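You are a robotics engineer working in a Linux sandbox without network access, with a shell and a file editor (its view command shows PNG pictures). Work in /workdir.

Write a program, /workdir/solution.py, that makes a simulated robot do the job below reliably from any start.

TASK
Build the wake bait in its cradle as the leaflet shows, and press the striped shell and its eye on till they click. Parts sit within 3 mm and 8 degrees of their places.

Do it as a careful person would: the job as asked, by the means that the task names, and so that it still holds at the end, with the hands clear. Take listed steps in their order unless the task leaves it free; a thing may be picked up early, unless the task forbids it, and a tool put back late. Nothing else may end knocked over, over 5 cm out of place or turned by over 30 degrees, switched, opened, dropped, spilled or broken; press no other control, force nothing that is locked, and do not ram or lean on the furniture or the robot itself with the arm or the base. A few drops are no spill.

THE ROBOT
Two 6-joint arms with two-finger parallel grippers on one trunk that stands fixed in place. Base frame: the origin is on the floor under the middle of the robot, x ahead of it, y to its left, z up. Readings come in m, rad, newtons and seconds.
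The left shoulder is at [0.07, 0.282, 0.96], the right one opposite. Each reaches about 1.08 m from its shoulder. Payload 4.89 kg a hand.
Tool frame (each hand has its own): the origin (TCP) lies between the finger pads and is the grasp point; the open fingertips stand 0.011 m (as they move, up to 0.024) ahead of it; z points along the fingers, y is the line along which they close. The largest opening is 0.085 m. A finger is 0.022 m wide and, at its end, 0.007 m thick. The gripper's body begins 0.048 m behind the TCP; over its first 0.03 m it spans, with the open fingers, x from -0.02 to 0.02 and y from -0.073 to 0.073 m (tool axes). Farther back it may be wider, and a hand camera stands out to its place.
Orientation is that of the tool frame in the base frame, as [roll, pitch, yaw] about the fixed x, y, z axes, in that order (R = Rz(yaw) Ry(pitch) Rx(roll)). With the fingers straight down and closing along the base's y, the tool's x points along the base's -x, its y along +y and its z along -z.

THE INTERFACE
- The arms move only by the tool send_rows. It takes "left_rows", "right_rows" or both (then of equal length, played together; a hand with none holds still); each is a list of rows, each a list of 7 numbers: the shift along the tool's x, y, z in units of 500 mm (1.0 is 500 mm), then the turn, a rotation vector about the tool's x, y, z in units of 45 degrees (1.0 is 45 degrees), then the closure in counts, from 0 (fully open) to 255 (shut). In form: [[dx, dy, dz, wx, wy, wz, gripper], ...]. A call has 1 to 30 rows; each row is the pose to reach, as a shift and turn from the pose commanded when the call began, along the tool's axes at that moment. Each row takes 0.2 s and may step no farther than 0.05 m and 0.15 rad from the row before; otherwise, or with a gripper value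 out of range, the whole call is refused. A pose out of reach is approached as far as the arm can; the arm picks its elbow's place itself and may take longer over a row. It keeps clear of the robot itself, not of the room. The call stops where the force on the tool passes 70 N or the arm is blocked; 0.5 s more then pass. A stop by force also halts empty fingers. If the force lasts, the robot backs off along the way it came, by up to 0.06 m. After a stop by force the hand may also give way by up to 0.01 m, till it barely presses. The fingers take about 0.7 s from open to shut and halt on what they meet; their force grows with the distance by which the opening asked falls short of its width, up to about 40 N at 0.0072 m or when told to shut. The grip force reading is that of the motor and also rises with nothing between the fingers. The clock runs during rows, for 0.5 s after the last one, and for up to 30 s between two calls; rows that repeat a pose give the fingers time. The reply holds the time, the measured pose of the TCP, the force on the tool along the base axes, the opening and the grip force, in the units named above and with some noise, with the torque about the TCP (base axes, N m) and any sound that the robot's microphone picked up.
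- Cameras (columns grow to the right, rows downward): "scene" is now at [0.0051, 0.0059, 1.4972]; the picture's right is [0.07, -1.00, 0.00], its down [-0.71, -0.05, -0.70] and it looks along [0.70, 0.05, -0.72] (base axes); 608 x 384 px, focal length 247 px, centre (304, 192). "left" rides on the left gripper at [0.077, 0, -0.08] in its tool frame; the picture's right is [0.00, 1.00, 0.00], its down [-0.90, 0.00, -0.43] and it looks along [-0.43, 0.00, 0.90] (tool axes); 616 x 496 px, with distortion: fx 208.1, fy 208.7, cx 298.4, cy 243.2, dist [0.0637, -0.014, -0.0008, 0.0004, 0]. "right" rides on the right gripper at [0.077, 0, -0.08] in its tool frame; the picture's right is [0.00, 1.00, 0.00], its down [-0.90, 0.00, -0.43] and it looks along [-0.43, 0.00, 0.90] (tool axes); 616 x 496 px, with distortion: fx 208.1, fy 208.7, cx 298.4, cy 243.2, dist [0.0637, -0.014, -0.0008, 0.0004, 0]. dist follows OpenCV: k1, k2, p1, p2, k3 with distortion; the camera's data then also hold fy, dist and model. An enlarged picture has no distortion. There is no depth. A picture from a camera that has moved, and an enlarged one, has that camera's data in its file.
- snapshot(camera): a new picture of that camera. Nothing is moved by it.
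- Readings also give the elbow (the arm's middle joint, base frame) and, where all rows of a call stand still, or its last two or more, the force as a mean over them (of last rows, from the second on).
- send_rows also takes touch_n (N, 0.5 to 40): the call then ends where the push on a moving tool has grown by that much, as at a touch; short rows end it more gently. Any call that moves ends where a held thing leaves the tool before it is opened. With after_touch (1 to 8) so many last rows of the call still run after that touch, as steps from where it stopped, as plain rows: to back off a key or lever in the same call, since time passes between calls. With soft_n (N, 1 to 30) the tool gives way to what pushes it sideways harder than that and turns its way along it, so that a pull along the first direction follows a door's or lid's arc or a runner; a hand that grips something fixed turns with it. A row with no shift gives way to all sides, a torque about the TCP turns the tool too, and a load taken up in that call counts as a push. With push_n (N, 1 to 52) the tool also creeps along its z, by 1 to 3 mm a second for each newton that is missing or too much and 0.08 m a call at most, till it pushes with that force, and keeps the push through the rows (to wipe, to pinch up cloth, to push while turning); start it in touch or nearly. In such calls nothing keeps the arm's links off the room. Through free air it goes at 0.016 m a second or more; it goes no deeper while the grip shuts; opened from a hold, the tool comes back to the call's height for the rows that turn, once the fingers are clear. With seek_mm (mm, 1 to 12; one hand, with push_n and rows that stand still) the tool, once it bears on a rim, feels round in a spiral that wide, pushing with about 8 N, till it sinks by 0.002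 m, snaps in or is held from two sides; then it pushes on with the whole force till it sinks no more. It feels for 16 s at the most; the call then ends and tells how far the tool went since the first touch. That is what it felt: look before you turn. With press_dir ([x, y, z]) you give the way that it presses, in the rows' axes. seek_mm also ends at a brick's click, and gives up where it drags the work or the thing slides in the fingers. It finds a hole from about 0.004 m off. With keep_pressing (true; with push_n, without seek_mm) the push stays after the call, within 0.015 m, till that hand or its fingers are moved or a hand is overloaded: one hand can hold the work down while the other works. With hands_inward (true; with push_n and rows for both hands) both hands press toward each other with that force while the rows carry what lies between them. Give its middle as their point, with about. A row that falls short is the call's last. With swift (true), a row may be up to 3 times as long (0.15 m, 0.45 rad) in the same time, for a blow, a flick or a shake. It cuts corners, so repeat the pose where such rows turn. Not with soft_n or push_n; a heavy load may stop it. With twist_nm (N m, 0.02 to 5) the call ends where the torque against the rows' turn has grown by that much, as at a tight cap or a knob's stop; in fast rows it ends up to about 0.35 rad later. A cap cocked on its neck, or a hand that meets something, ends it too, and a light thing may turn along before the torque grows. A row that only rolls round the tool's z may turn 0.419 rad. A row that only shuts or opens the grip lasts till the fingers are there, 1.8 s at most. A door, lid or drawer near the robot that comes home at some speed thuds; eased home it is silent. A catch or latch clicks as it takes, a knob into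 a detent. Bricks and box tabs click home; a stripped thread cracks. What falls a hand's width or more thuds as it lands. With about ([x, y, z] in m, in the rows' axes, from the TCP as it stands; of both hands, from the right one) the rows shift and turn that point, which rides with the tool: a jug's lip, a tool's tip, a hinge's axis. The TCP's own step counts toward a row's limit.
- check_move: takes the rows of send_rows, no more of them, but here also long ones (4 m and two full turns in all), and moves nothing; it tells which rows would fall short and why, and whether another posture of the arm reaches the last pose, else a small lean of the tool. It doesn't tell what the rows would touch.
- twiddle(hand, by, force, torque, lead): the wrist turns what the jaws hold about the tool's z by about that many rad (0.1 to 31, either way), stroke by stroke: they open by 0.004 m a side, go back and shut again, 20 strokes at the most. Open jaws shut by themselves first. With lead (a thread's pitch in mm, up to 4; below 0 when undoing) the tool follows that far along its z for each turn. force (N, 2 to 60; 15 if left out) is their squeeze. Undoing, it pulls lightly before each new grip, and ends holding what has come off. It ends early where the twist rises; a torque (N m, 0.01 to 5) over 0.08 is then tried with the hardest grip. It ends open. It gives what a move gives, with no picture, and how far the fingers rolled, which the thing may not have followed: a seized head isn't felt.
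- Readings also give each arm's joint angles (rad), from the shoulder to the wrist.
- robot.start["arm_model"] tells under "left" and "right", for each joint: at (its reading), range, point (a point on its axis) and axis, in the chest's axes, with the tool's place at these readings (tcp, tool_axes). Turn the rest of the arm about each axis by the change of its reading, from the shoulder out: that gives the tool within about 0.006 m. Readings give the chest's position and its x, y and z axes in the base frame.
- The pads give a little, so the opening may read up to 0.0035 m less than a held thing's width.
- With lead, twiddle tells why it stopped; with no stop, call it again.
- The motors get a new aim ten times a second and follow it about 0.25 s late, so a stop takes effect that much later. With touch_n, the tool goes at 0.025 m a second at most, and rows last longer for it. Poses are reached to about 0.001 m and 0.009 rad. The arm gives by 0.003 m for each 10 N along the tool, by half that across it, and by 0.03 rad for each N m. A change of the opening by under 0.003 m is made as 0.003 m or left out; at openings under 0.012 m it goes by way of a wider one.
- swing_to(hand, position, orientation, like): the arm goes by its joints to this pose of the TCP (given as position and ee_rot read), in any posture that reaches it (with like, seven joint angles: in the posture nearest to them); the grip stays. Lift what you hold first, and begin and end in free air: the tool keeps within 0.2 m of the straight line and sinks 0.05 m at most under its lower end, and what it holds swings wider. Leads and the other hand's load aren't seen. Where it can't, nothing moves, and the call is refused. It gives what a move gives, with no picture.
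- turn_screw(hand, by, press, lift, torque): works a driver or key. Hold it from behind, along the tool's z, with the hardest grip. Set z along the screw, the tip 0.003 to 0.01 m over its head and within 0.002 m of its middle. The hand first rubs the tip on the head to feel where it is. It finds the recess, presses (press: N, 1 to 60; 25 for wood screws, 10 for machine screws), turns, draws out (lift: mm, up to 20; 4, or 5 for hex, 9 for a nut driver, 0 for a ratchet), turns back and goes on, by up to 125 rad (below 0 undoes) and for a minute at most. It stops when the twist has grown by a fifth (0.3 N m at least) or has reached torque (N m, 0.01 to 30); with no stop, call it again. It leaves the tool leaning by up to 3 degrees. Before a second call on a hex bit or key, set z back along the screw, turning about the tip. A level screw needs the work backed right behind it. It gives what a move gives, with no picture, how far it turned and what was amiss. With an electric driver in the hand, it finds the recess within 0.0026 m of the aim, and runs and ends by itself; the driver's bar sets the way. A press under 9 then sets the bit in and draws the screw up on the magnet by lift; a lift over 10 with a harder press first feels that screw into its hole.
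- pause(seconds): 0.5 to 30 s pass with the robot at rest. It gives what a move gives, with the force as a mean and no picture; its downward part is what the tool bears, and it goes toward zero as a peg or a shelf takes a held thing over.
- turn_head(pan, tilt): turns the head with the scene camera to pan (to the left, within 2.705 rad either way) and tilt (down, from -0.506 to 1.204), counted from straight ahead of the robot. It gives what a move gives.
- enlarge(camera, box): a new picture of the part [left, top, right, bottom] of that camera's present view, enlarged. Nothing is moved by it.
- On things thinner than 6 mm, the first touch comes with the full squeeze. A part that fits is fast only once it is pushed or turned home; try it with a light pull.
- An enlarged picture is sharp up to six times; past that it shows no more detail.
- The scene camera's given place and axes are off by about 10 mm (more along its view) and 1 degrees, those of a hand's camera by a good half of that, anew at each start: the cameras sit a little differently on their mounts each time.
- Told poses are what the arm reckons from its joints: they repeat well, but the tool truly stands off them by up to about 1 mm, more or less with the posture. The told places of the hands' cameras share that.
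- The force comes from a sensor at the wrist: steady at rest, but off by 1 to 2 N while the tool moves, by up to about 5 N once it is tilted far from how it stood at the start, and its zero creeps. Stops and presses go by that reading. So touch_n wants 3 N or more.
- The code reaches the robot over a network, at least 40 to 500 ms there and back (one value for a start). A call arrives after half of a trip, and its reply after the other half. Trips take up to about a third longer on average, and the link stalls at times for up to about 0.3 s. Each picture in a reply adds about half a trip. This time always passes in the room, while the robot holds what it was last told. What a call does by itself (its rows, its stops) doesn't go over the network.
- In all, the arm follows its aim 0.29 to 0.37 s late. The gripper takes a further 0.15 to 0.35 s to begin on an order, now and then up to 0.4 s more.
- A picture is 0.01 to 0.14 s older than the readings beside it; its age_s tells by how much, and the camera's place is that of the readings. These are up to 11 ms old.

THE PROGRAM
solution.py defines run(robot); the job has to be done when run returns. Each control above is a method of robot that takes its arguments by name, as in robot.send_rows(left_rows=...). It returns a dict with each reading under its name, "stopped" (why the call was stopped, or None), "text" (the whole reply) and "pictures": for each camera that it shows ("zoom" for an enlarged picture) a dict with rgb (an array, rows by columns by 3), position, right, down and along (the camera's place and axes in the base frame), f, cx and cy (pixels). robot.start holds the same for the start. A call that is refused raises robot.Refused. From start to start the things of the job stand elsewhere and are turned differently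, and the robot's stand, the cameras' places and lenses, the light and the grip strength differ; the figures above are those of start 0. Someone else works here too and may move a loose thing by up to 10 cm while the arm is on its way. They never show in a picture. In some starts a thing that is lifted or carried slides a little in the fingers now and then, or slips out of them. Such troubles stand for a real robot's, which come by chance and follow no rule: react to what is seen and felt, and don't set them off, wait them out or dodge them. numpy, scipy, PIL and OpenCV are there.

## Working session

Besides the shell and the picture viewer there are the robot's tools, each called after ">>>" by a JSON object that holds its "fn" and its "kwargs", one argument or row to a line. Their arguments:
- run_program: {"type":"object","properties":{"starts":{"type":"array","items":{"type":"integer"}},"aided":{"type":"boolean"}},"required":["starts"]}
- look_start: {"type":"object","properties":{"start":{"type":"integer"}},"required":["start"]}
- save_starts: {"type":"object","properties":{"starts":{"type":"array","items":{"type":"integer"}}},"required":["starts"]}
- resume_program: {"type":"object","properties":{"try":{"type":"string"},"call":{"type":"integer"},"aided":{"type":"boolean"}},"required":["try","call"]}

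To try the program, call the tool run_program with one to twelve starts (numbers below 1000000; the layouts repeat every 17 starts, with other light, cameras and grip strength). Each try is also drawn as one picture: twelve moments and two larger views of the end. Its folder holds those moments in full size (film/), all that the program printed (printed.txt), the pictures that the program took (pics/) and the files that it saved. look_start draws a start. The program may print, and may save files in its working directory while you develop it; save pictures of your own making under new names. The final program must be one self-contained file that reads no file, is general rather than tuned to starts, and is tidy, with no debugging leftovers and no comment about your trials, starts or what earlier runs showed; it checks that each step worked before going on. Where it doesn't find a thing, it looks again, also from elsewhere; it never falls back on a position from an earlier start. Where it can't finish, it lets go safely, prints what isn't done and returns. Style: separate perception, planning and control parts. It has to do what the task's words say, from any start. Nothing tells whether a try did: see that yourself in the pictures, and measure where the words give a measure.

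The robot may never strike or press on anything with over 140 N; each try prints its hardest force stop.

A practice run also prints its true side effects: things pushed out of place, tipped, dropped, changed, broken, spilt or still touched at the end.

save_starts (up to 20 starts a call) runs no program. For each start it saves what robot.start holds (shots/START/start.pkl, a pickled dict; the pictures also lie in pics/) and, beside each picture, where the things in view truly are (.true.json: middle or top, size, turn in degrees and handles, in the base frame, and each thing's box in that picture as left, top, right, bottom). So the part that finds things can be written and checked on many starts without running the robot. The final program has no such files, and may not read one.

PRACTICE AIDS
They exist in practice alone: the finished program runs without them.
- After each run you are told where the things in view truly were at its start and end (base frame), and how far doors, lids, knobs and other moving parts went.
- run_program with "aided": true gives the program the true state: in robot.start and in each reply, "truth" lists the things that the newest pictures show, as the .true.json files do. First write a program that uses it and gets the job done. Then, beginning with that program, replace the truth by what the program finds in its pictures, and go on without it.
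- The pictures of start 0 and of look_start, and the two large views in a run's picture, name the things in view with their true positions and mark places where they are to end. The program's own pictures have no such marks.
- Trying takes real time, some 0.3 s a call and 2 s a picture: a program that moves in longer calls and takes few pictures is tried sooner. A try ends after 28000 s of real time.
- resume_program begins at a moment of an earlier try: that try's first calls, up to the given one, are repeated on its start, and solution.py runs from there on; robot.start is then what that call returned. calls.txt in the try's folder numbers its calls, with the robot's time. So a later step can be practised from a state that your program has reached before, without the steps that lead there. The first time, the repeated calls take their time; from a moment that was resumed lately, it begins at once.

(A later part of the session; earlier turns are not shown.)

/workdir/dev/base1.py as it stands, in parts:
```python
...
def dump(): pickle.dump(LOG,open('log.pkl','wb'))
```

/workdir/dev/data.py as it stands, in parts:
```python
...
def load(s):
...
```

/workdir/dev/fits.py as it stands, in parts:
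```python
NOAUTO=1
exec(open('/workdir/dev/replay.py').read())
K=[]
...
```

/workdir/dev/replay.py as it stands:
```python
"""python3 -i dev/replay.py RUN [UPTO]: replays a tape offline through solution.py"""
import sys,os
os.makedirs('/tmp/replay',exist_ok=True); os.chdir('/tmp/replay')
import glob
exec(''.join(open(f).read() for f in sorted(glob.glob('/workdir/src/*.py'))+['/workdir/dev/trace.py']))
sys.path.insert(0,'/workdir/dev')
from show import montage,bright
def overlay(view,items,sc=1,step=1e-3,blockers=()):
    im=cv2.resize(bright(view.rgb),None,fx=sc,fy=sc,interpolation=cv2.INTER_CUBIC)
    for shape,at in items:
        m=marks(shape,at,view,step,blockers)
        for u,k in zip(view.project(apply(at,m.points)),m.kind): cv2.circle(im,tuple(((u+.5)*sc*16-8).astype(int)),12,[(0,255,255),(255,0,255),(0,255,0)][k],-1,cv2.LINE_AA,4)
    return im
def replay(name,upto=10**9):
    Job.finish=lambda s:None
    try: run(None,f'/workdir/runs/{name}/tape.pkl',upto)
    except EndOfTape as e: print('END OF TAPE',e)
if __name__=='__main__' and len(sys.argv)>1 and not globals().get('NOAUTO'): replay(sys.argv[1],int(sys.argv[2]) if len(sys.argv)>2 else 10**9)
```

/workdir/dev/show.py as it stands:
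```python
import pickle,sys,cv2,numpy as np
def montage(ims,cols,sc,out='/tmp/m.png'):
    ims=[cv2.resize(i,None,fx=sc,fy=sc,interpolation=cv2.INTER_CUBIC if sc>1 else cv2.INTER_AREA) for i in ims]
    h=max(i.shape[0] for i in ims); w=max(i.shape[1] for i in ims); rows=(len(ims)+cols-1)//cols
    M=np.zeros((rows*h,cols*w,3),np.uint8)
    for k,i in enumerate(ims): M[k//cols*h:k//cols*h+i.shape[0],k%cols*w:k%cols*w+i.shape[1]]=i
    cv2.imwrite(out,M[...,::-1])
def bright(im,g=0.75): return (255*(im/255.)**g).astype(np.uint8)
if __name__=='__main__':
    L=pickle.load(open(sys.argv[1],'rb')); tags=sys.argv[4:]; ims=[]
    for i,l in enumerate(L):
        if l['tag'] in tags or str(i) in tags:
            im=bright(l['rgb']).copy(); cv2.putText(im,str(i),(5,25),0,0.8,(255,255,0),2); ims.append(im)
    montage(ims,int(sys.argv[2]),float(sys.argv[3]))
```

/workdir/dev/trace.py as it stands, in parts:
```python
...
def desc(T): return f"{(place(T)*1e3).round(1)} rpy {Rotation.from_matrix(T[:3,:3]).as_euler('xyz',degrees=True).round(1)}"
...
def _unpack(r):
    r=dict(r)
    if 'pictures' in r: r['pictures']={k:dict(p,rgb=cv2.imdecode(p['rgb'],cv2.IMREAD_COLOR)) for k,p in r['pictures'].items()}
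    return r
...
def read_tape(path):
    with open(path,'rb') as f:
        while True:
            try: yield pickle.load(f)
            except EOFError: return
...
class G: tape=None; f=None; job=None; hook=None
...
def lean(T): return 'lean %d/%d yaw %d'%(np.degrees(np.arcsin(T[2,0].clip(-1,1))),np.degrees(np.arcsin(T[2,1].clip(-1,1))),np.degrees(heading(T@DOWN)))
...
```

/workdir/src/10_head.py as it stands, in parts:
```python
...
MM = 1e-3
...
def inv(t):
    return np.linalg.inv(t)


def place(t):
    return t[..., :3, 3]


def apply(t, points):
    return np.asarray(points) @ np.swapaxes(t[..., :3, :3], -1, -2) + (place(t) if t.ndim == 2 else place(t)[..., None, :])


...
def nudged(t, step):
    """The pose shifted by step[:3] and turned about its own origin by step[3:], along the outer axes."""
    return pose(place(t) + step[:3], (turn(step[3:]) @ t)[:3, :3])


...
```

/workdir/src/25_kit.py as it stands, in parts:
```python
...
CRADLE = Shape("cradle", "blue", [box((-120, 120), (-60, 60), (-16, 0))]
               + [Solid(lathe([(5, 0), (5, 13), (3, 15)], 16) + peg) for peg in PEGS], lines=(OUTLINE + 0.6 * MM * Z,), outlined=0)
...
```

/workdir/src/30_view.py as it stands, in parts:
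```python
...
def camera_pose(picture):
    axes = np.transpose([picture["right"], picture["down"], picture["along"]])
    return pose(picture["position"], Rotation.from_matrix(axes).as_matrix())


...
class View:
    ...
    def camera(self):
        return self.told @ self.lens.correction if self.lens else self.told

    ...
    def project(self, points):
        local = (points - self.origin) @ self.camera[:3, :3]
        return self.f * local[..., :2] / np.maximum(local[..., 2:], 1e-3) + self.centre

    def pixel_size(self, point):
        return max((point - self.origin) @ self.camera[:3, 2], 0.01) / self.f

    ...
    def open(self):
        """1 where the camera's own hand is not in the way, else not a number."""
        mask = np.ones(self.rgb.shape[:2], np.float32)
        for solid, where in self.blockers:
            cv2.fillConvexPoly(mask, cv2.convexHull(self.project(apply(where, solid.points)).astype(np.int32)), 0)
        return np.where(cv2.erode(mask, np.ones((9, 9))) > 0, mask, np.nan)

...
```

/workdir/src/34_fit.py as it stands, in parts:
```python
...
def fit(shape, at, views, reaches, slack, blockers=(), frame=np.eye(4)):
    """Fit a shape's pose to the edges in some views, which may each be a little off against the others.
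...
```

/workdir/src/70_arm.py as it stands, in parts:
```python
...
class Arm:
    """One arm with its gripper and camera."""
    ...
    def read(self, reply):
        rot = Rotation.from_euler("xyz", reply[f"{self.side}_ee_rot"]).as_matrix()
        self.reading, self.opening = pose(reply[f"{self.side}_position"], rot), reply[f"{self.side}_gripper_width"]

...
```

```bash
cd /workdir; cat runs/027_start0/trace.txt | head -70; grep calibrated runs/027_start*/trace.txt
```

```text
[   4     1]    large cradle 0.97 [717.5 -57.5 764.9] rpy [-0.3 -0.2  0.2]
[   4     1] calibrate
[   6     1]    large cradle 1.00 [711.9 -54.  773.6] rpy [0.2 0.5 1.1]
[   8     1]    large cradle 1.00 [708.9 -54.2 773.7] rpy [0.2 0.4 1.1]
[  10     2]    large cradle 0.99 [704.2 -52.2 773.5] rpy [-0.3 -0.5  1.1]
[  12     2]    large cradle 1.00 [706.1 -47.8 774.4] rpy [-0.2 -0.1  1.2]
[  14     2]    large cradle 1.00 [714.1 -52.4 773.7] rpy [0.4 0.3 1.1]
[  16     3]    large cradle 1.00 [712.3 -44.7 774.3] rpy [0.2 0.8 0.9]
[  19     3]    large cradle 1.00 [704.1 -50.4 773.3] rpy [-0.8 -0.1  0.9]
[  22     3]    large cradle 1.00 [713.2 -47.2 754.7] rpy [0.3 0.8 1.1]
[  24     4]    large cradle 1.00 [714.1 -46.8 754.5] rpy [0.3 1.1 1.1]
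[  26     4]    large cradle 1.00 [713.6 -45.3 754.6] rpy [-0.4  0.3  1. ]
[  28     4]    large cradle 1.00 [711.6 -41.2 757.1] rpy [-0.1  0.1  1.2]
[  30     5]    large cradle 1.00 [711.4 -53.  754.8] rpy [0.7 0.5 1.1]
[  32     5]    large cradle 1.00 [710.2 -47.5 753.6] rpy [0.4 0.  1.2]
[  35     5]    large cradle 1.00 [710.4 -50.3 753.5] rpy [-0.1  0.2  1. ]
[  35     5]    calibrated 12 [709.9 -49.4 765.2] rpy [0.  0.  0.8] 0.86
[  38     6]    large cradle 1.00 [710.1 -49.2 764.6] rpy [0.  0.6 0.8]
[  40     6]    large cradle 1.00 [710.5 -49.6 764.6] rpy [0.2 0.9 0.8]
[  42     6]    large cradle 1.00 [710.3 -49.2 765.1] rpy [-0.1  0.   0.9]
[  44     7]    large cradle 1.00 [710.6 -49.6 764.9] rpy [-0.1  0.1  0.8]
[  46     7]    large cradle 1.00 [709.9 -49.8 765. ] rpy [0.3 0.1 0.8]
[  48     7]    large cradle 1.00 [710.1 -50.2 765.1] rpy [-0.   0.3  0.7]
[  51     7]    large cradle 1.00 [710.3 -49.5 764.9] rpy [-0.2  0.   0.8]
[  54     8]    large cradle 1.00 [710.1 -49.1 764.6] rpy [0.2 0.7 0.8]
[  56     8]    large cradle 1.00 [710.2 -49.7 764.7] rpy [0.4 0.9 0.8]
[  58     8]    large cradle 1.00 [709.9 -49.3 764.9] rpy [0.2 0.2 0.9]
[  60     9]    large cradle 1.00 [710.1 -49.3 765.1] rpy [0.5 0.2 0.9]
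[  62     9]    large cradle 1.00 [708.8 -49.3 764.9] rpy [ 0.3 -0.   0.8]
[  64     9]    large cradle 1.00 [708.7 -48.5 764.9] rpy [-0.1  0.2  0.8]
[  67    10]    large cradle 1.00 [709.8 -48.5 764.2] rpy [0.2 0.4 0.7]
[  67    10]    calibrated 12 [709.7 -49.4 765.4] rpy [0.  0.  0.6] 0.81
[  70    10]    large cradle 1.00 [710.2 -49.2 764.6] rpy [0.1 0.6 0.6]
[  72    11]    large cradle 1.00 [710.5 -49.6 764.6] rpy [0.2 0.9 0.6]
[  74    11]    large cradle 1.00 [710.4 -50.  764.9] rpy [-0.   0.1  0.7]
[  76    11]    large cradle 1.00 [710.7 -49.9 764.9] rpy [-0.1  0.1  0.6]
[  78    12]    large cradle 1.00 [709.9 -49.7 764.8] rpy [0.2 0.2 0.6]
[  80    12]    large cradle 1.00 [710.2 -49.9 764.7] rpy [-0.   0.2  0.6]
[  83    12]    large cradle 1.00 [710.3 -49.7 765. ] rpy [-0.1  0.1  0.7]
[  86    13]    large cradle 1.00 [709.9 -49.  764.3] rpy [0.2 0.7 0.7]
[  88    13]    large cradle 1.00 [710.2 -48.9 764.5] rpy [0.1 0.7 0.7]
[  90    13]    large cradle 1.00 [709.5 -49.1 765. ] rpy [0.1 0.  0.7]
[  92    14]    large cradle 1.00 [709.7 -49.2 765.1] rpy [0.3 0.  0.7]
[  94    14]    large cradle 1.00 [709.4 -48.9 764.7] rpy [0.3 0.2 0.7]
[  96    14]    large cradle 1.00 [709.4 -48.8 765.1] rpy [0.1 0.4 0.8]
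[  99    15]    large cradle 1.00 [709.5 -48.7 764.5] rpy [0.4 0.1 0.7]
[  99    15]    calibrated 12 [710.  -49.4 765. ] rpy [0.  0.  0.7] 0.89
[  99    15] !! calibrate Trouble the cameras do not agree on where the cradle is
[ 100    15] end clock 234.1
runs/027_start0/trace.txt:[  35     5]    calibrated 12 [709.9 -49.4 765.2] rpy [0.  0.  0.8] 0.86
runs/027_start0/trace.txt:[  67    10]    calibrated 12 [709.7 -49.4 765.4] rpy [0.  0.  0.6] 0.81
runs/027_start0/trace.txt:[  99    15]    calibrated 12 [710.  -49.4 765. ] rpy [0.  0.  0.7] 0.89
runs/027_start10/trace.txt:[  36     5]    calibrated 12 [735.7  74.4 764.8] rpy [  0.    0.  -89.6] 0.47
runs/027_start2/trace.txt:[  35     5]    calibrated 12 [785.6  24.3 764.9] rpy [  0.    0.  -89.9] 0.27
runs/027_start3/trace.txt:[  35     5]    calibrated 12 [716.5  51.4 764.5] rpy [ 0.   0.  91.3] 1.14
runs/027_start3/trace.txt:[  68    10]    calibrated 12 [717.   51.3 763.9] rpy [ 0.   0.  90.7] 1.85
runs/027_start3/trace.txt:[ 100    14]    calibrated 12 [716.1  51.7 764. ] rpy [ 0.   0.  90.5] 0.90
runs/027_start4/trace.txt:[  36     5]    calibrated 11 [785.8  74.1 764.3] rpy [  0.    0.  -89.7] 0.30
runs/027_start5/trace.txt:[  35     5]    calibrated 12 [786.5  73.7 766.2] rpy [  0.    0.  -89.8] 0.87
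runs/027_start5/trace.txt:[  68    10]    calibrated 12 [786.8  73.6 765.8] rpy [  0.    0.  -89.5] 1.07
runs/027_start5/trace.txt:[ 102    15]    calibrated 12 [786.7  73.6 766.1] rpy [  0.    0.  -89.5] 1.18
```

```bash
cd /workdir; cat > /tmp/cal.py <<'E'
import sys,pickle
NOAUTO=1
exec(open('/workdir/dev/replay.py').read())
_c=calibrate; OUT=[]
def calibrate(s,g):
    r=_c(s,g); OUT.append((s,r))
    for view,points,across,edges in s:
        m=((view.project(apply(r[0],points))-edges)*across).sum(1)*view.pixel_size(place(r[0]))/MM
        f=fit(CRADLE,r[0],[view],(3,1.5,.8),(5,5,5,2,2,2))
        print(len(m),'rms %.2f p90 %.2f'%(np.sqrt((m**2).mean()),np.percentile(abs(m),90)),desc(inv(r[0])@f.pose), 'cam',desc(view.camera))
    for l in {v.lens for v,*_ in s}: print(desc(l.correction))
    return r
G.f=None
replay(sys.argv[1],int(sys.argv[2]))
E
python3 /tmp/cal.py 027_start3 70 | grep -v large; python3 /tmp/cal.py 027_start2 37 | grep -v large
```

```text
[   4     1] calibrate
[  35     7]    calibrated 12 [716.5  51.4 764.5] rpy [ 0.   0.  91.3] 1.14
215 rms 0.19 p90 0.29 [ 0.   0.2 -0.5] rpy [ 0.1  0.1 -0.1] cam [ 714.1   52.2 1034.6] rpy [154.    0.   90.5]
205 rms 0.50 p90 0.85 [1.3 0.4 0.3] rpy [-0.3 -0.  -0.1] cam [562.8  57.4 987.4] rpy [147.9  -9.7  60.8]
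207 rms 0.09 p90 0.16 [-0.2 -0.1 -0.4] rpy [-0.  0. -0.] cam [666.  194.6 985.7] rpy [142.1  20.   58.5]
200 rms 0.53 p90 1.03 [ 1.8  0.2 -0.6] rpy [-0.1  0.2 -0.1] cam [ 703.6   49.9 1034.2] rpy [ 153.9    0.4 -179.5]
215 rms 1.32 p90 1.67 [ 0.   1.4 -0.6] rpy [ 0.2  0.  -0.3] cam [ 712.8  150.5 1012.2] rpy [-175.6  -16.5 -123.9]
205 rms 0.68 p90 0.88 [ 0.5  0.8 -0. ] rpy [-0.4  0.4 -0.3] cam [ 627.8  -52.  1000.6] rpy [-175.4  -16.5   -3.8]
215 rms 0.26 p90 0.42 [-0.4 -0.1 -0.2] rpy [0.  0.2 0. ] cam [ 716.    52.6 1034.2] rpy [154.6  -0.1  76. ]
204 rms 0.41 p90 0.66 [ 0.9 -0.5 -0.2] rpy [0.2 0.2 0.1] cam [561.3  47.2 986.6] rpy [148.9  10.2 120.3]
211 rms 0.10 p90 0.18 [-0.1  0.1  0.1] rpy [-0.   0.1  0. ] cam [662.8 -87.7 989.5] rpy [142.2 -19.5 123.4]
190 rms 0.12 p90 0.17 [ 0.3 -0.1  0.1] rpy [0.  0.3 0. ] cam [ 718.2   44.8 1034.6] rpy [154.4  -0.1   1. ]
215 rms 0.98 p90 1.21 [-0.8 -1.  -0.4] rpy [-0.2  0.1 -0.1] cam [ 727.5  -57.2 1013. ] rpy [-172.1    8.1  -41.4]
211 rms 0.99 p90 1.18 [-0.5 -1.   0.1] rpy [ 0.   0.3 -0.1] cam [ 623.6  137.4 1001.4] rpy [-171.7    8.1 -161.2]
[ 4.7  3.  -0.2] rpy [-0.5  0.1 -0.5]
[ 5.3 -2.8  9.9] rpy [ 0.1  0.3 -1. ]
[  68    13]    calibrated 12 [717.   51.3 763.9] rpy [ 0.   0.  90.7] 1.85
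215 rms 0.13 p90 0.21 [ 0.3  0.  -0.1] rpy [0.  0.1 0.1] cam [ 719.1   51.9 1033.4] rpy [154.2   0.2  89.8]
205 rms 0.13 p90 0.21 [ 0.1 -0.1 -0.2] rpy [ 0.2 -0.1 -0. ] cam [566.9  57.4 987.7] rpy [148.7  -9.7  60.5]
207 rms 0.40 p90 0.49 [-1.   0.2 -0.3] rpy [ 0.  -0.2 -0.1] cam [669.3 194.  987.3] rpy [142.4  19.6  58. ]
201 rms 0.90 p90 1.48 [ 2.3  0.7 -0.5] rpy [0.  0.4 0.1] cam [ 715.5   53.9 1032.8] rpy [154.3   0.2 179.9]
215 rms 1.80 p90 2.10 [ 0.6  1.9 -1.4] rpy [0.1 0.1 0.1] cam [ 721.   157.6 1011.5] rpy [-174.7  -16.3 -124.7]
198 rms 1.91 p90 2.25 [ 0.   2.  -0.3] rpy [-0.   0.4  0.1] cam [ 704.6   58.  1033.3] rpy [154.2   0.1   0.2]
215 rms 0.34 p90 0.46 [-0.2 -0.2  1. ] rpy [ 0.1  0.3 -0.1] cam [ 715.7   52.9 1034.8] rpy [154.5   0.4  75.2]
215 rms 0.28 p90 0.41 [-0.2 -0.3  0.9] rpy [-0.2  0.   0. ] cam [ 754.8   41.9 1031.8] rpy [ 166.2    0.5 -119.5]
212 rms 0.17 p90 0.23 [-0.3  0.2  1. ] rpy [-0.1  0.2 -0. ] cam [666.2 -92.7 988.3] rpy [142.4 -19.1 122.2]
196 rms 0.26 p90 0.37 [ 0.1 -0.2  1.1] rpy [ 0.   0.4 -0. ] cam [ 717.3   49.7 1033.7] rpy [154.4   0.3   0.7]
215 rms 0.36 p90 0.63 [-0.4 -0.3  1.2] rpy [0.  0.  0.1] cam [ 725.4   22.3 1034. ] rpy [177.4   4.  -44. ]
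203 rms 0.51 p90 0.72 [ 0.2 -0.4  1.1] rpy [-0.2  0.6 -0.1] cam [ 705.1   42.2 1033.8] rpy [ 154.4    0.2 -179.5]
[4.8 5.  1.3] rpy [-0.1 -0.2  0. ]
[ 6.7 -2.8  9.5] rpy [ 0.  -0.1 -0.4]
END OF TAPE upto
[   4     1] calibrate
[  35     6]    calibrated 12 [785.6  24.3 764.9] rpy [  0.    0.  -89.9] 0.27
215 rms 0.24 p90 0.33 [ 0.3 -0.2 -0.5] rpy [0.  0.3 0. ] cam [ 786.8   23.9 1034.4] rpy [154.5  -0.  134.7]
203 rms 0.06 p90 0.11 [-0.  0. -0.] rpy [0.1 0.  0. ] cam [637.1  31.2 987. ] rpy [148.5 -10.4  60.1]
212 rms 0.39 p90 0.64 [0.7 0.2 0.2] rpy [-0.1 -0.1 -0. ] cam [740.8 167.4 985.9] rpy [142.7  19.7  57.6]
198 rms 0.12 p90 0.17 [ 0.2  0.1 -0.4] rpy [ 0.   0.5 -0. ] cam [ 785.5   22.8 1033.7] rpy [154.5   0.1 179.3]
215 rms 0.18 p90 0.30 [ 0.4  0.  -0.2] rpy [-0.   0.  -0.1] cam [ 795.9  124.9 1013.5] rpy [-174.9  -16.4 -124.8]
210 rms 0.20 p90 0.29 [-0.7  0.1 -0.7] rpy [ 0.3 -0.2 -0. ] cam [ 704.   -71.8 1001.8] rpy [-174.6  -16.3   -5.1]
204 rms 0.11 p90 0.18 [ 0.4  0.1 -0.2] rpy [-0.   0.5 -0. ] cam [ 785.8   27.8 1034.9] rpy [153.8   0.3  15.1]
206 rms 0.10 p90 0.15 [-0.1 -0.1  0. ] rpy [-0.1  0.   0. ] cam [ 689.3   71.1 1010.4] rpy [153.8   0.3  74.8]
212 rms 0.11 p90 0.21 [-0.2  0.  -0.2] rpy [0.2 0.1 0. ] cam [ 740.1  -40.3 1019.4] rpy [170.6 -15.7  42.7]
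201 rms 0.10 p90 0.18 [ 0.2  0.  -0.1] rpy [0.1 0.6 0. ] cam [ 785.1   29.2 1034.7] rpy [153.8   0.3  -0.2]
215 rms 0.15 p90 0.22 [ 0.1 -0.1 -0.1] rpy [-0.  -0.   0.1] cam [ 795.8  -64.9 1014.7] rpy [-172.6    8.7  -42. ]
208 rms 0.11 p90 0.18 [-0.2 -0.   0.2] rpy [0.1 0.2 0.1] cam [ 711.8   92.3 1014. ] rpy [ 175.3    8.  -163.4]
[ 2.  -1.1  2.3] rpy [-0.  -0.   0.5]
[-5.5 -2.1 12. ] rpy [-0.6 -0.3 -0.1]
[  35     7] find_board
[  37     7] take_stock
END OF TAPE upto
```

```bash
cd /workdir; cat > /tmp/cal2.py <<'E'
import sys,pickle
NOAUTO=1
exec(open('/workdir/dev/replay.py').read())
T=list(read_tape(f'/workdir/runs/{sys.argv[1]}/tape.pkl'))
print(T[0].keys()); print(T[6][2].keys()); print({k:v for k,v in T[6][2]['pictures']['zoom'].items() if k!='rgb'}); print(T[6][2]['text'])
rb=type('R',(),{'start':_unpack(T[0])})
A={s:Arm(rb,s) for s in('left','right')}
for i,e in enumerate(T[1:70],1):
    if e[0]=='send_rows':
        s='left' if 'left_rows' in e[1] else 'right'; A[s].read(e[2]); last=e
    if e[0]=='enlarge' and e[1]['camera']!='scene':
        a=A[e[1]['camera']]; p=e[2]['pictures']['zoom']
        print(i,a.side,desc(inv(a.reading)@camera_pose(p)@inv(a.camera.told_mount)),p.get('age_s'),last[2]['clock'],e[2].get('clock'),last[2][a.side+'_joint angles'])
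E
python3 /tmp/cal2.py 027_start3
```

```text
dict_keys(['stopped', 'text', 'clock', 'left_position', 'left_ee_rot', 'left_ft_force', 'left_ft_torque', 'left_gripper_width', 'left_finger_force', 'left_joint angles', 'left_elbow', 'right_position', 'right_ee_rot', 'right_ft_force', 'right_ft_torque', 'right_gripper_width', 'right_finger_force', 'right_joint angles', 'right_elbow', 'chest position', 'chest axes', 'head pan, tilt', 'truth', 'pictures', 'arm_model'])
dict_keys(['stopped', 'text', '1.89 times; it has an f, cx and cy of its own', 'truth', 'pictures'])
{'position': array([0.7 , 0.04, 1.09]), 'right': array([-0.,  1.,  0.]), 'down': array([0.9 , 0.  , 0.43]), 'along': array([ 0.43,  0.  , -0.9 ]), 'f': 392.5, 'cx': 308.8, 'cy': 426.6, 'age_s': 0.043}
1.89 times; it has an f, cx and cy of its own
6 left [ 0.1 -0.1 -0.1] rpy [ 0. -0.  0.] 0.043 12.2 None [0.318, 0.801, 0.0, 0.773, 1.571, 1.573, 0.318]
8 left [ 0.2 -0.2  0.1] rpy [ 0.  -0.1  0. ] 0.035 14.3 None [0.307, 0.848, 0.0, 0.841, 1.688, 1.573, 0.307]
10 left [ 0.3 -0.4 -0.2] rpy [-0.  0.  0.] 0.053 17.4 None [0.466, 0.55, 0.0, 1.504, 2.169, 1.737, -0.072]
12 left [-0.3 -0.8 -0.1] rpy [-0.1 -0.1 -0. ] 0.039 20.1 None [0.098, 0.578, 0.0, 1.443, 2.065, 1.171, -0.415]
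14 left [-0.3  0.5  0. ] rpy [ 0.1 -0.  -0.1] 0.027 26.1 None [0.239, 0.567, 0.0, 1.328, 1.897, 1.573, 1.808]
16 left [-0.6  0.5 -0.1] rpy [0.1 0.1 0. ] 0.045 30.6 None [0.045, 0.443, 0.0, 1.894, 2.688, 1.075, 2.756]
19 left [-0.5 -0.5 -0.2] rpy [0.  0.1 0. ] 0.047 41.8 None [0.698, 0.876, 0.0, 1.021, 1.775, 2.161, -0.834]
22 right [-0.8 -0.2  0.3] rpy [-0.1  0.   0. ] 0.055 51.9 None [0.379, 0.918, 0.0, 0.532, 1.449, 1.573, 0.899]
24 right [-0.3  0.2  0.3] rpy [ 0. -0.  0.] 0.028 54.2 None [0.394, 0.976, 0.0, 0.574, 1.552, 1.569, 0.658]
26 right [-0.1  0.3  0.2] rpy [-0.1 -0.1  0. ] 0.033 57.8 None [0.586, 0.682, 0.0, 1.239, 2.012, 1.752, 0.059]
28 right [-0.   0.4 -0.2] rpy [ 0.  0. -0.] 0.05 60.5 None [0.232, 0.653, 0.0, 1.3, 2.049, 1.18, -0.276]
30 right [-1.6  0.2  0.2] rpy [ 0. -0.  0.] 0.051 66.4 None [0.363, 0.677, 0.0, 1.112, 1.791, 1.576, 1.936]
32 right [-1.4  0.8 -0.4] rpy [0. 0. 0.] 0.052 70.5 None [0.182, 0.522, 0.0, 1.749, 2.683, 1.127, 2.632]
35 right [0.1 1.1 0.5] rpy [0.1 0.  0. ] 0.05 81.8 None [0.794, 1.059, 0.0, 0.634, 1.515, 2.15, -0.99]
38 left [ 0.  -0.1  0.2] rpy [-0.  -0.1  0. ] 0.052 92.2 None [0.309, 0.843, 0.0, 0.648, 1.491, 1.567, 0.314]
40 left [-0.3 -0.  -0.2] rpy [0. 0. 0.] 0.051 94.5 None [0.307, 0.853, 0.0, 0.834, 1.691, 1.569, 0.304]
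42 left [-0.4 -0.3 -0.2] rpy [-0.  0.  0.] 0.048 97.4 None [0.463, 0.552, 0.0, 1.501, 2.162, 1.737, -0.07]
44 left [-0.3 -0.6  0. ] rpy [-0.1 -0.1 -0. ] 0.035 100.0 None [0.098, 0.578, 0.0, 1.44, 2.061, 1.176, -0.415]
46 left [-0.7  0.4  0. ] rpy [ 0.1  0.  -0. ] 0.029 105.9 None [0.232, 0.593, 0.0, 1.286, 1.878, 1.573, 1.803]
48 left [-0.9  0.5  0. ] rpy [0.1 0.  0.1] 0.03 110.4 None [0.033, 0.457, 0.0, 1.869, 2.674, 1.065, 2.738]
51 left [-0.6 -0.5  0.2] rpy [ 0.  -0.  -0.1] 0.04 120.9 None [0.421, 0.716, 0.0, 1.077, 1.796, 1.567, -1.148]
54 right [-1.3 -0.4  0.2] rpy [ 0. -0.  0.] 0.05 130.3 None [0.367, 0.838, 0.0, 0.656, 1.497, 1.574, 1.152]
56 right [-0.4 -0.4  0.1] rpy [-0.1 -0.  -0. ] 0.027 133.0 None [0.394, 0.974, 0.0, 0.578, 1.55, 1.574, 0.66]
59 right [-0.4  1.3 -0. ] rpy [0.1 0.1 0. ] 0.049 140.7 None [0.545, 0.799, 0.0, 0.983, 1.881, 1.747, -2.082]
61 right [ 0.   0.4 -0.2] rpy [ 0.  0. -0.] 0.041 146.8 None [0.223, 0.656, 0.0, 1.3, 2.054, 1.185, -0.276]
63 right [-1.8  0.3  0.2] rpy [0.1 0.1 0. ] 0.053 152.7 None [0.37, 0.681, 0.0, 1.108, 1.789, 1.574, 1.936]
65 right [-1.5  1.2 -0.4] rpy [0.  0.1 0. ] 0.032 156.4 None [0.34, 0.541, 0.0, 1.546, 2.424, 1.344, 2.74]
68 right [-0.1  0.9  0.1] rpy [0. 0. 0.] 0.036 166.3 None [0.531, 0.939, 0.0, 0.646, 1.583, 1.569, -1.042]
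```

```bash
cd /workdir; cat > /tmp/cal3.py <<'E'
import sys,pickle
NOAUTO=1
exec(open('/workdir/dev/replay.py').read())
T=list(read_tape(f'/workdir/runs/{sys.argv[1]}/tape.pkl'))
rb=type('R',(),{'start':_unpack(T[0])})
A={s:Arm(rb,s) for s in('left','right')}
for i,e in enumerate(T[1:int(sys.argv[2])],1):
    if e[0]=='send_rows':
        s='left' if 'left_rows' in e[1] else 'right'; A[s].read(e[2]); last=e; rows=np.array(e[1][s+'_rows'])
    if e[0]=='enlarge' and e[1]['camera']!='scene':
        a=A[e[1]['camera']]; p=e[2]['pictures']['zoom']; d=inv(a.reading)@camera_pose(p)@inv(a.camera.told_mount)
        still=abs(rows[:,:6]).max()<1e-6
        print(i,a.side,desc(d),'base',(place(a.reading@d)-place(a.reading))*1e3,'STILL' if still else '',lean(a.reading),(place(a.reading)*1e3).round())
E
python3 /tmp/cal3.py 027_start10 330
```

```text
6 left [0.3 0.7 0.1] rpy [-0.  -0.1  0. ] base [-0.55  0.44 -0.05]  lean 0/0 yaw 30 [ 828.  105. 1021.]
8 left [-0.2 -0.2  0. ] rpy [-0.1 -0.1  0. ] base [ 0.18 -0.19 -0.01]  lean 0/0 yaw 0 [813.  76. 954.]
10 left [-0.4 -0.4 -0.1] rpy [ 0. -0.  0.] base [ 0.13 -0.5   0.02]  lean -5/10 yaw -30 [664.  52. 915.]
12 left [-0.3 -0.3  0. ] rpy [-0.1  0.1  0. ] base [ 0.11 -0.43  0.14]  lean -11/-20 yaw -27 [754. 154. 927.]
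14 left [-0.1  1.  -0. ] rpy [ 0.1 -0.  -0. ] base [-1.02  0.15  0.04]  lean 0/0 yaw 89 [735. 153. 953.]
16 left [-0.8  1.1  0.2] rpy [ 0. -0.  0.] base [-1.19 -0.63 -0.26]  lean 29/16 yaw 155 [705. 171. 908.]
19 left [-0.6  0.1 -0.2] rpy [ 0. -0.  0.] base [ 0.06 -0.58 -0.1 ]  lean 29/16 yaw -84 [678. -48. 897.]
22 right [-0.6  0.2 -0.1] rpy [ 0.  0. -0.] base [ 0.49 -0.45  0.09]  lean 0/0 yaw -59 [ 774.   10. 1023.]
24 right [-0.2  0.2 -0.2] rpy [-0.  0. -0.] base [0.31 0.   0.18]  lean 0/0 yaw -45 [790.  23. 956.]
26 right [0.4 0.1 0.4] rpy [-0.  -0.1 -0.1] base [-0.34 -0.15 -0.42]  lean -5/-9 yaw 30 [663. 102. 918.]
28 right [ 0.7  0.2 -0.2] rpy [ 0.1 -0.  -0.1] base [-0.71 -0.24  0.14]  lean -11/19 yaw 27 [754.  -1. 930.]
30 right [-0.8  0.7  0.3] rpy [ 0.1  0.  -0. ] base [ 0.7  -0.84 -0.26]  lean 0/0 yaw -90 [737.  -2. 955.]
32 right [-0.8  1.3 -0.1] rpy [ 0.   0.  -0.1] base [ 0.46 -1.32 -0.55]  lean 33/-8 yaw -138 [718. -33. 906.]
36 right [0.7 1.5 0.4] rpy [ 0. -0.  0.] base [-0.52 -1.57  0.23]  lean 32/8 yaw 137 [625. 176. 894.]
38 right [0.4 1.7 0.2] rpy [ 0.  0. -0.] base [-0.86 -1.51 -0.2 ]  lean 11/-2 yaw 134 [ 695.  123. 1077.]
41 left [-0.4  0.9 -0.1] rpy [ 0.  -0.1 -0. ] base [-0.94  0.12  0.07]  lean 0/0 yaw 104 [920. 440. 965.]
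43 left [-0.3  0.8 -0.3] rpy [-0.1 -0.1 -0. ] base [-0.84  0.1   0.26]  lean 0/0 yaw 104 [777. 440. 968.]
45 left [-0.1  0.7  0.2] rpy [-0.  -0.1  0. ] base [-0.69 -0.07 -0.19]  lean 0/0 yaw 105 [634. 437. 968.]
47 left [-0.4  0.8 -0.1] rpy [0. 0. 0.] base [-0.89  0.17  0.13]  lean 0/0 yaw 104 [635. 294. 968.]
49 left [-0.1  1.   0.2] rpy [ 0.  -0.1  0. ] base [-1.   -0.13 -0.16]  lean 0/0 yaw 104 [778. 294. 968.]
51 left [-0.6  1.   0. ] rpy [ 0.1 -0.  -0. ] base [-1.16 -0.01  0.  ]  lean 0/0 yaw 120 [903. 288. 967.]
53 left [-0.3  0.7 -0. ] rpy [ 0. -0. -0.] base [-0.78 -0.09 -0.12]  lean 10/-5 yaw 119 [918. 134. 957.]
55 left [-0.4  0.7  0.2] rpy [ 0.1 -0.1  0. ] base [-0.78  0.02 -0.17]  lean 0/0 yaw 119 [760. 143. 968.]
57 left [-0.8  0.7  0.3] rpy [-0.  -0.1  0. ] base [-0.97  0.32 -0.27]  lean 0/0 yaw 119 [617. 140. 967.]
59 left [-0.3  0.9  0. ] rpy [0. 0. 0.] base [-0.9  -0.21 -0.  ]  lean 0/0 yaw 120 [619.  -3. 968.]
61 left [-0.5  1.  -0. ] rpy [-0.  0.  0.] base [-1.05 -0.08  0.04]  lean 0/0 yaw 119 [761.  -3. 967.]
63 left [-0.3  0.9 -0.3] rpy [ 0.  0. -0.] base [-0.98 -0.18  0.15]  lean 9/-5 yaw 119 [880.  12. 953.]
66 right [-0.8  0.9 -0.2] rpy [0. 0. 0.] base [ 0.4  -1.16  0.21]  lean 0/0 yaw -119 [ 901. -280.  968.]
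68 right [-1.   1.2  0.4] rpy [ 0.1  0.  -0. ] base [ 0.53 -1.41 -0.37]  lean 0/0 yaw -119 [ 760. -282.  970.]
70 right [-0.6  1.5  0.4] rpy [ 0. -0.  0.] base [ 0.99 -1.25 -0.39]  lean 0/0 yaw -120 [ 617. -283.  970.]
72 right [-1.   1.1 -0. ] rpy [ 0.   0.  -0.1] base [ 0.51 -1.41  0.01]  lean 0/0 yaw -119 [ 657. -190.  873.]
74 right [-1.1  1.3  0.3] rpy [ 0.1 -0.1  0. ] base [ 0.56 -1.56  0.33]  lean -9/20 yaw -121 [ 584. -129.  865.]
76 right [-0.7  0.8 -0.2] rpy [-0. -0.  0.] base [ 0.88 -0.6   0.23]  lean 23/23 yaw -69 [ 652. -236.  830.]
78 right [-0.8  1.5 -0.3] rpy [-0.  0.  0.] base [ 0.47 -1.61 -0.16]  lean 22/-3 yaw -135 [910.  48. 849.]
80 right [-0.9  1.5  0.2] rpy [ 0.1  0.  -0. ] base [ 0.36 -1.66  0.56]  lean 8/33 yaw -133 [857. 110. 848.]
82 right [-0.9  1.5 -0.4] rpy [-0. -0.  0.] base [ 0.8  -1.55 -0.17]  lean 34/0 yaw -119 [884.  15. 819.]
84 right [-1.   1.4  0.4] rpy [ 0. -0. -0.] base [ 0.74 -1.53 -0.41]  lean 0/0 yaw -119 [711. 187. 886.]
86 right [-0.9  0.9  0.1] rpy [ 0. -0. -0.] base [ 0.47 -1.    0.56]  lean -8/32 yaw -107 [676. 244. 884.]
88 right [-0.8  1.3 -0. ] rpy [ 0.1 -0.  -0. ] base [ 1.04 -1.03 -0.19]  lean 33/8 yaw -102 [669. 145. 830.]
90 right [-1.   1.2  0. ] rpy [ 0.  -0.1 -0.1] base [ 0.5  -1.45 -0.05]  lean 0/0 yaw -120 [ 850. -226.  875.]
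92 right [-0.7  1.1  0.3] rpy [-0. -0. -0.] base [ 0.59 -1.19  0.19]  lean -8/20 yaw -121 [ 775. -165.  868.]
95 right [-0.1 -0.1 -0.1] rpy [ 0. -0. -0.] base [ 0.1  -0.15  0.08]  lean -13/18 yaw -2 [ 888. -221.  873.]
97 right [-1.2  1.4 -0. ] rpy [ 0.  -0.1 -0. ] base [ 0.62 -1.75  0.02]  lean 0/0 yaw -119 [823. -55. 877.]
99 right [-0.7  1.   0.7] rpy [ 0.1  0.  -0.1] base [ 0.57 -1.26 -0.14]  lean -8/21 yaw -121 [746.   9. 868.]
101 right [-0.9  1.3 -0.2] rpy [ 0.1 -0.1 -0. ] base [ 1.04 -1.24 -0.13]  lean 33/8 yaw -102 [778. -96. 821.]
103 right [-0.7  1.4  0.1] rpy [ 0.1 -0.1 -0.1] base [ 0.87 -1.29 -0.14]  lean 0/0 yaw -120 [ 623. -155.  875.]
105 right [-1.1  1.   0.5] rpy [0. 0. 0.] base [ 0.4  -1.52  0.06]  lean -9/21 yaw -121 [547. -92. 867.]
107 right [-0.9  1.3 -0.1] rpy [-0.  -0.  -0.1] base [ 0.71 -1.31 -0.43]  lean 34/0 yaw -119 [ 560. -188.  820.]
109 right [-0.7  1.5 -0.1] rpy [ 0.   0.  -0.1] base [ 0.56 -1.54 -0.19]  lean 8/-8 yaw -135 [746. 216. 878.]
112 left [-0.2  0.   0.1] rpy [ 0. -0. -0.] base [ 0.17  0.02 -0.05]  lean -13/-18 yaw 2 [803. 314. 885.]
114 left [-0.   0.2 -0.1] rpy [ 0.1 -0.   0.1] base [-0.02  0.13  0.11]  lean -13/18 yaw -2 [803. 192. 882.]
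116 left [0.2 1.  0.3] rpy [-0. -0.  0.] base [-0.99 -0.19 -0.08]  lean 5/10 yaw 90 [ 746. -103.  876.]
118 left [0.3 0.8 0.1] rpy [-0. -0. -0.] base [-0.73 -0.41 -0.16]  lean 29/-16 yaw 85 [698. -59. 834.]
120 left [-0.4  0.8 -0.5] rpy [ 0.  -0.1  0.1] base [-0.88  0.28  0.43]  lean -17/-13 yaw 92 [ 685. -156.  888.]
122 left [0.6 1.  0.3] rpy [ 0.  -0.1 -0. ] base [-1.06 -0.62 -0.04]  lean 5/10 yaw 90 [690. 322. 878.]
124 left [0.5 0.7 0.3] rpy [-0.  -0.1 -0. ] base [-0.6  -0.65 -0.18]  lean 29/-16 yaw 84 [641. 366. 833.]
126 left [-0.6  0.5 -0.3] rpy [ 0.1 -0.   0. ] base [-0.61  0.49  0.3 ]  lean -18/-13 yaw 92 [628. 268. 887.]
128 left [-0.5  1.4 -0.1] rpy [-0.  -0.1 -0. ] base [-1.48 -0.28  0.09]  lean 0/0 yaw 120 [893. 390. 874.]
131 left [-0.5 -0.6  0.2] rpy [-0.   0.1  0. ] base [ 0.16 -0.76  0.07]  lean -21/-9 yaw -27 [920. 345. 880.]
133 left [-0.1  0.1 -0.2] rpy [ 0.  -0.  -0.1] base [ 0.05 -0.    0.19]  lean -8/21 yaw -16 [929. 241. 862.]
135 left [-0.6 -0.5  0.2] rpy [-0.  0. -0.] base [-0.21 -0.71 -0.27]  lean 9/-5 yaw -60 [869. 245. 862.]
137 left [-0.6 -0.6  0.4] rpy [-0.  0. -0.] base [-0.16 -0.91 -0.18]  lean -22/2 yaw -60 [808. 302. 882.]
139 left [-0.3 -0.1 -0. ] rpy [ 0.  -0.1 -0. ] base [ 0.11 -0.32 -0.09]  lean 16/29 yaw -55 [820. 198. 839.]
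141 left [-0.1 -0.4  0.1] rpy [-0. -0. -0.] base [-0.27 -0.29 -0.11]  lean 10/-5 yaw -60 [719. 156. 862.]
143 left [-0.6 -0.2  0.3] rpy [ 0.   0.1 -0.1] base [ 0.21 -0.67 -0.03]  lean -22/2 yaw -60 [657. 212. 882.]
145 left [-0.3  0.1 -0.1] rpy [ 0.1  0.  -0. ] base [ 0.22 -0.24 -0.01]  lean 16/29 yaw -55 [668. 109. 839.]
148 left [-1.  -0.4  0.3] rpy [ 0. -0.  0.] base [-0.4  -0.97 -0.31] STILL lean 0/0 yaw -87 [890. 214. 799.]
153 left [-0.8 -0.3  0. ] rpy [ 0.1  0.  -0. ] base [-0.3  -0.84 -0.03]  lean 0/0 yaw -87 [892. 214. 814.]
155 left [-1.  -0.3  0.3] rpy [0.1 0.1 0. ] base [-0.26 -1.04 -0.26]  lean 0/0 yaw -89 [795.  85. 836.]
156 left [-0.9 -0.3  0.2] rpy [0.1 0.1 0. ] base [-0.26 -0.92 -0.18]  lean 0/0 yaw -89 [795.  85. 836.]
162 left [-0.8 -0.4 -0.1] rpy [ 0. -0. -0.] base [-0.44 -0.84  0.06]  lean 0/1 yaw -89 [735.  82. 837.]
165 left [-0.6 -0.2  0.1] rpy [ 0.1 -0.   0.1] base [ 0.28 -0.55  0.02] STILL lean -10/0 yaw -45 [953. 117. 805.]
170 left [-0.3 -0.4  0.2] rpy [ 0.  0. -0.] base [-0.06 -0.51 -0.13]  lean -9/0 yaw -45 [952. 117. 819.]
172 left [-0.6 -0.5  0.2] rpy [-0.  -0.1 -0. ] base [-0.09 -0.83 -0.09]  lean -9/0 yaw -59 [734. 153. 835.]
173 left [-0.6 -0.5  0.2] rpy [-0.  -0.1 -0. ] base [-0.08 -0.82 -0.09]  lean -9/0 yaw -59 [734. 153. 835.]
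181 left [-0.7 -0.3  0.2] rpy [-0. -0. -0.] base [ 0.07 -0.83 -0.08]  lean -10/0 yaw -60 [734. 155. 835.]
185 right [-1.   0.7  0.1] rpy [0.1 0.  0. ] base [ 0.76 -0.96 -0.1 ] STILL lean 0/0 yaw -88 [ 858. -159.  804.]
190 right [-0.7  0.6  0.3] rpy [ 0.1 -0.   0. ] base [ 0.58 -0.67 -0.26]  lean 0/0 yaw -88 [ 858. -160.  819.]
193 right [-0.2  1.8  0.1] rpy [ 0.1 -0.  -0.1] base [-0.21 -1.76 -0.12]  lean 1/0 yaw -179 [726. 120. 834.]
194 right [-0.2  1.8  0.1] rpy [ 0.1 -0.  -0. ] base [-0.21 -1.83 -0.13]  lean 1/0 yaw -179 [726. 120. 834.]
202 right [-0.3  1.6 -0. ] rpy [-0.  0. -0.] base [-0.32 -1.58 -0.02]  lean 0/-1 yaw -179 [726. 120. 834.]
207 left [-0.8 -0.3  0.1] rpy [0.1 0.1 0. ] base [-0.3 -0.8 -0.1] STILL lean 0/0 yaw -89 [830.  13. 804.]
212 left [-0.7 -0.5  0.5] rpy [-0.  -0.1 -0. ] base [-0.47 -0.71 -0.46]  lean 0/0 yaw -89 [830.  14. 820.]
214 left [-1.1  0.6  0.2] rpy [-0. -0. -0.] base [-1.07 -0.6  -0.18]  lean 1/0 yaw -179 [730.  22. 834.]
215 left [-1.   0.5  0.2] rpy [-0. -0. -0.] base [-0.97 -0.52 -0.18]  lean 1/0 yaw -179 [730.  22. 834.]
221 left [-1.1  0.6  0.1] rpy [-0. -0. -0.] base [-1.1  -0.65 -0.06]  lean 0/1 yaw -178 [730.  23. 833.]
226 right [0.8 1.6 0.1] rpy [ 0. -0.  0.] base [-0.6  -1.68 -0.13] STILL lean 0/0 yaw 134 [632. -86. 804.]
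231 right [0.6 1.6 0.3] rpy [ 0. -0.  0.] base [-0.73 -1.56 -0.25]  lean 0/0 yaw 135 [632. -86. 820.]
234 right [-1.   0.7 -0. ] rpy [0. 0. 0.] base [ 0.69 -1.    0.04]  lean 0/1 yaw -89 [733.  -4. 833.]
235 right [-1.   0.7 -0. ] rpy [0. 0. 0.] base [ 0.71 -1.    0.04]  lean 0/1 yaw -89 [733.  -4. 833.]
241 right [-0.9  0.9 -0. ] rpy [-0.  0. -0.] base [ 0.89 -0.86  0.06]  lean 0/1 yaw -89 [734.  -3. 833.]
245 left [-0.2  0.7  0. ] rpy [ 0.  -0.1 -0. ] base [-0.73 -0.01 -0.03] STILL lean 0/0 yaw 103 [901. 320. 804.]
250 left [-0.1  1.   0.1] rpy [ 0.  0. -0.] base [-1.02 -0.18 -0.12]  lean 1/0 yaw 103 [901. 322. 820.]
253 left [-0.4 -0.3 -0. ] rpy [-0. -0. -0.] base [-0.19 -0.5   0.  ]  lean 1/0 yaw -74 [725.  96. 833.]
254 left [-0.4 -0.3 -0. ] rpy [-0. -0. -0.] base [-0.19 -0.5   0.01]  lean 1/0 yaw -74 [725.  96. 833.]
260 left [-0.7 -0.5  0.1] rpy [-0. -0.  0.] base [-0.33 -0.82 -0.1 ]  lean 1/1 yaw -74 [726.  97. 833.]
264 left [-0.2  0.9  0.2] rpy [0.1 0.  0. ] base [-0.91 -0.05 -0.16] STILL lean 0/0 yaw 105 [816. 304. 803.]
269 left [-0.5  1.1  0. ] rpy [ 0.1 -0.  -0. ] base [-1.15  0.2  -0.05]  lean 1/0 yaw 105 [818. 305. 820.]
272 left [-0.6 -0.4  0.2] rpy [ 0.  -0.  -0.1] base [-0.21 -0.7  -0.22]  lean 1/1 yaw -74 [725.  72. 833.]
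273 left [-0.6 -0.4  0.2] rpy [ 0.  -0.  -0.1] base [-0.2  -0.69 -0.23]  lean 1/1 yaw -74 [725.  72. 833.]
279 left [-0.6 -0.3 -0.1] rpy [ 0.1  0.  -0. ] base [-0.11 -0.69  0.08]  lean 0/1 yaw -74 [726.  72. 834.]
282 left [-0.7 -0.   0.2] rpy [ 0.1 -0.   0.1] base [-0.03 -0.75 -0.2 ] STILL lean 0/0 yaw -92 [667. 216. 804.]
287 left [-0.9 -0.2  0.1] rpy [0. 0. 0.] base [-0.26 -0.86 -0.1 ]  lean 0/0 yaw -92 [667. 217. 820.]
290 left [-0.   0.7 -0.1] rpy [ 0.1 -0.1 -0. ] base [-0.69  0.04  0.04]  lean 0/-1 yaw 90 [725.  48. 833.]
291 left [-0.   0.7 -0.2] rpy [ 0.1 -0.1 -0. ] base [-0.7   0.04  0.14]  lean 0/-1 yaw 90 [725.  48. 833.]
299 left [-0.3  1.   0.1] rpy [-0. -0. -0.] base [-0.97  0.25 -0.12]  lean 0/-1 yaw 90 [726.  49. 833.]
302 left [0.1 0.6 0.3] rpy [ 0.  -0.1  0.1] base [-0.55  0.23 -0.31] STILL lean 0/-3 yaw 57 [718. 253. 812.]
307 left [ 0.4  0.7 -0. ] rpy [-0. -0.  0.] base [-0.85  0.02 -0.04]  lean 0/-3 yaw 58 [718. 253. 823.]
310 left [-1.   0.7 -0.2] rpy [ 0.  -0.1  0. ] base [-1.01 -0.75  0.16]  lean 1/0 yaw -179 [746.  85. 832.]
311 left [-1.   0.8 -0.3] rpy [ 0.  -0.1  0. ] base [-1.01 -0.76  0.26]  lean 1/0 yaw -179 [746.  85. 832.]
318 left [-1.1  0.6  0.3] rpy [0. 0. 0.] base [-1.13 -0.63 -0.31]  lean 0/0 yaw -179 [748.  85. 832.]
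322 left [ 0.2  0.9 -0. ] rpy [-0.  -0.1  0. ] base [-0.95  0.06 -0.01] STILL lean 0/-2 yaw 74 [668. 246. 812.]
327 left [ 0.   0.6 -0.2] rpy [-0. -0.  0.] base [-0.6   0.15  0.12]  lean 0/-3 yaw 74 [668. 247. 824.]
```

```bash
cd /workdir; cat > /tmp/cal4.py <<'E'
import sys,pickle
NOAUTO=1
exec(open('/workdir/dev/replay.py').read())
_c=calibrate; OUT=[]
def calibrate(s,g):
    r=_c(s,g); OUT.append(([(v.told,v.f,v.centre,v.lens is s[0][0].lens,p,a,e) for v,p,a,e in s],g)); return r
ALL={}
for run_,n in(('027_start0',100),('027_start3',100),('027_start5',103),('027_start2',36),('027_start10',37),('027_start4',37),('026_start1',37)):
    OUT=[]; replay(run_,n); ALL[run_]=OUT
pickle.dump(ALL,open('/tmp/calall.pkl','wb'))
E
python3 /tmp/cal4.py >/dev/null
cat > /tmp/cal5.py <<'E'
import sys,pickle
NOAUTO=1
exec(open('/workdir/dev/replay.py').read())
ALL=pickle.load(open('/tmp/calall.pkl','rb'))
def solve(S,guess,sp=1.0,sa=0.1):
    n=len(S)
    def misses(c):
        at=nudged(guess,np.r_[c[:3],0,0,c[3]]); out=[]
        for i,(told,f,centre,first,p,a,e) in enumerate(S):
            cam=nudged(told@nudged(np.eye(4),c[4:10] if first else c[10:16]),c[16+6*i:22+6*i])
            l=(apply(at,p)-place(cam))@cam[:3,:3]; px=f*l[:,:2]/l[:,2:]+centre
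            out.append(((px-e)*a).sum(1)*l[:,2]/f/MM/0.3)
        sl=c[16:].reshape(-1,6)
        return np.concatenate(out+[(sl[:,:3]/MM/sp).ravel(),(np.degrees(sl[:,3:])/sa).ravel(),c[4:16]/0.015])
    r=least_squares(misses,np.zeros(16+6*n),x_scale=1e-3,loss='linear'); c=r.x
    cov=np.linalg.inv(r.jac.T@r.jac); m=misses(c)[:-12-6*n]*.3
    return c,np.sqrt(np.diag(cov)),np.percentile(abs(m),90)
for k,v in ALL.items():
    for S,g in v:
        c,s,p=solve(S,g)
        print(k,'z %.1f'%((g[2,3]+c[2])*1e3),'L',c[4:7]*1e3,np.degrees(c[7:10]),'R',c[10:13]*1e3,np.degrees(c[13:16]),'p90 %.2f'%p,'slip rms',np.sqrt((c[16:].reshape(-1,6)**2).mean(0))*[1e3,1e3,1e3,57,57,57])
print(s[:16]*1e3)
E
python3 /tmp/cal5.py
```

```text
027_start0 z 765.2 L [4.67 0.87 9.78] [ 0.5  -0.23  0.22] R [ -2.82  -0.66 -11.67] [-0.3  -0.    0.29] p90 0.10 slip rms [0.36 0.3  0.21 0.03 0.02 0.02]
027_start0 z 765.2 L [4.57 0.92 9.8 ] [ 0.51 -0.25  0.25] R [ -2.73  -0.73 -11.66] [-0.29 -0.01  0.3 ] p90 0.10 slip rms [0.35 0.27 0.21 0.03 0.03 0.02]
027_start0 z 765.1 L [4.73 0.93 9.87] [ 0.51 -0.25  0.24] R [ -2.96  -0.71 -11.53] [-0.3  -0.01  0.3 ] p90 0.10 slip rms [0.33 0.32 0.18 0.03 0.02 0.02]
027_start3 z 764.8 L [ 5.58  3.86 -0.51] [-0.32 -0.29 -0.02] R [ 5.56 -3.27  9.38] [-0.06  0.09 -0.4 ] p90 0.10 slip rms [0.58 0.39 0.23 0.02 0.03 0.02]
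027_start3 z 764.0 L [5.6  3.25 0.01] [-0.35 -0.31  0.06] R [ 5.6  -3.65 10.22] [-0.12  0.05 -0.35] p90 0.10 slip rms [0.63 0.38 0.22 0.03 0.03 0.02]
027_start3 z 764.5 L [ 5.61  3.51 -0.39] [-0.36 -0.35  0.14] R [ 4.95 -2.43  9.91] [ 0.18  0.12 -0.24] p90 0.10 slip rms [0.51 0.39 0.33 0.02 0.02 0.02]
027_start5 z 765.3 L [2.14 6.26 0.01] [0.15 0.   0.21] R [ 1.57  4.34 12.63] [-0.07 -0.26  0.7 ] p90 0.10 slip rms [0.48 0.21 0.29 0.03 0.03 0.02]
027_start5 z 765.3 L [2.13 6.21 0.05] [0.13 0.   0.18] R [ 1.67  3.94 12.41] [-0.17 -0.25  0.68] p90 0.10 slip rms [0.5  0.24 0.29 0.03 0.03 0.02]
027_start5 z 765.4 L [ 2.17  6.27 -0.15] [ 0.14 -0.01  0.19] R [ 1.73  3.92 12.27] [-0.17 -0.25  0.7 ] p90 0.10 slip rms [0.49 0.23 0.37 0.03 0.03 0.02]
027_start2 z 765.7 L [ 2.28 -0.09  1.45] [ 0.11 -0.07  0.66] R [-6.2  -2.07 11.1 ] [-0.65 -0.23  0.13] p90 0.10 slip rms [0.17 0.13 0.14 0.02 0.01 0.02]
027_start10 z 765.1 L [ 2.49  1.44 -0.6 ] [ 0.36 -0.44 -0.51] R [-1.45 -1.45 -0.19] [-0.52 -0.03  0.18] p90 0.10 slip rms [0.24 0.12 0.09 0.02 0.02 0.02]
027_start4 z 764.2 L [-2.46  1.32 -2.96] [-0.2  -0.43 -0.22] R [ 7.81  1.37 -8.75] [0.4  0.86 0.09] p90 0.10 slip rms [0.23 0.25 0.19 0.02 0.02 0.02]
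026_start1 z 765.0 L [1.02 1.35 1.24] [-0.08  0.44  0.05] R [ 3.43 -2.12  7.7 ] [ 0.21 -0.24  0.21] p90 0.10 slip rms [0.16 0.27 0.14 0.01 0.01 0.02]
[0.39 0.34 1.2  3.62 0.71 0.86 1.18 2.23 2.55 3.34 0.7  0.66 1.23 1.89 1.97 3.67]
```

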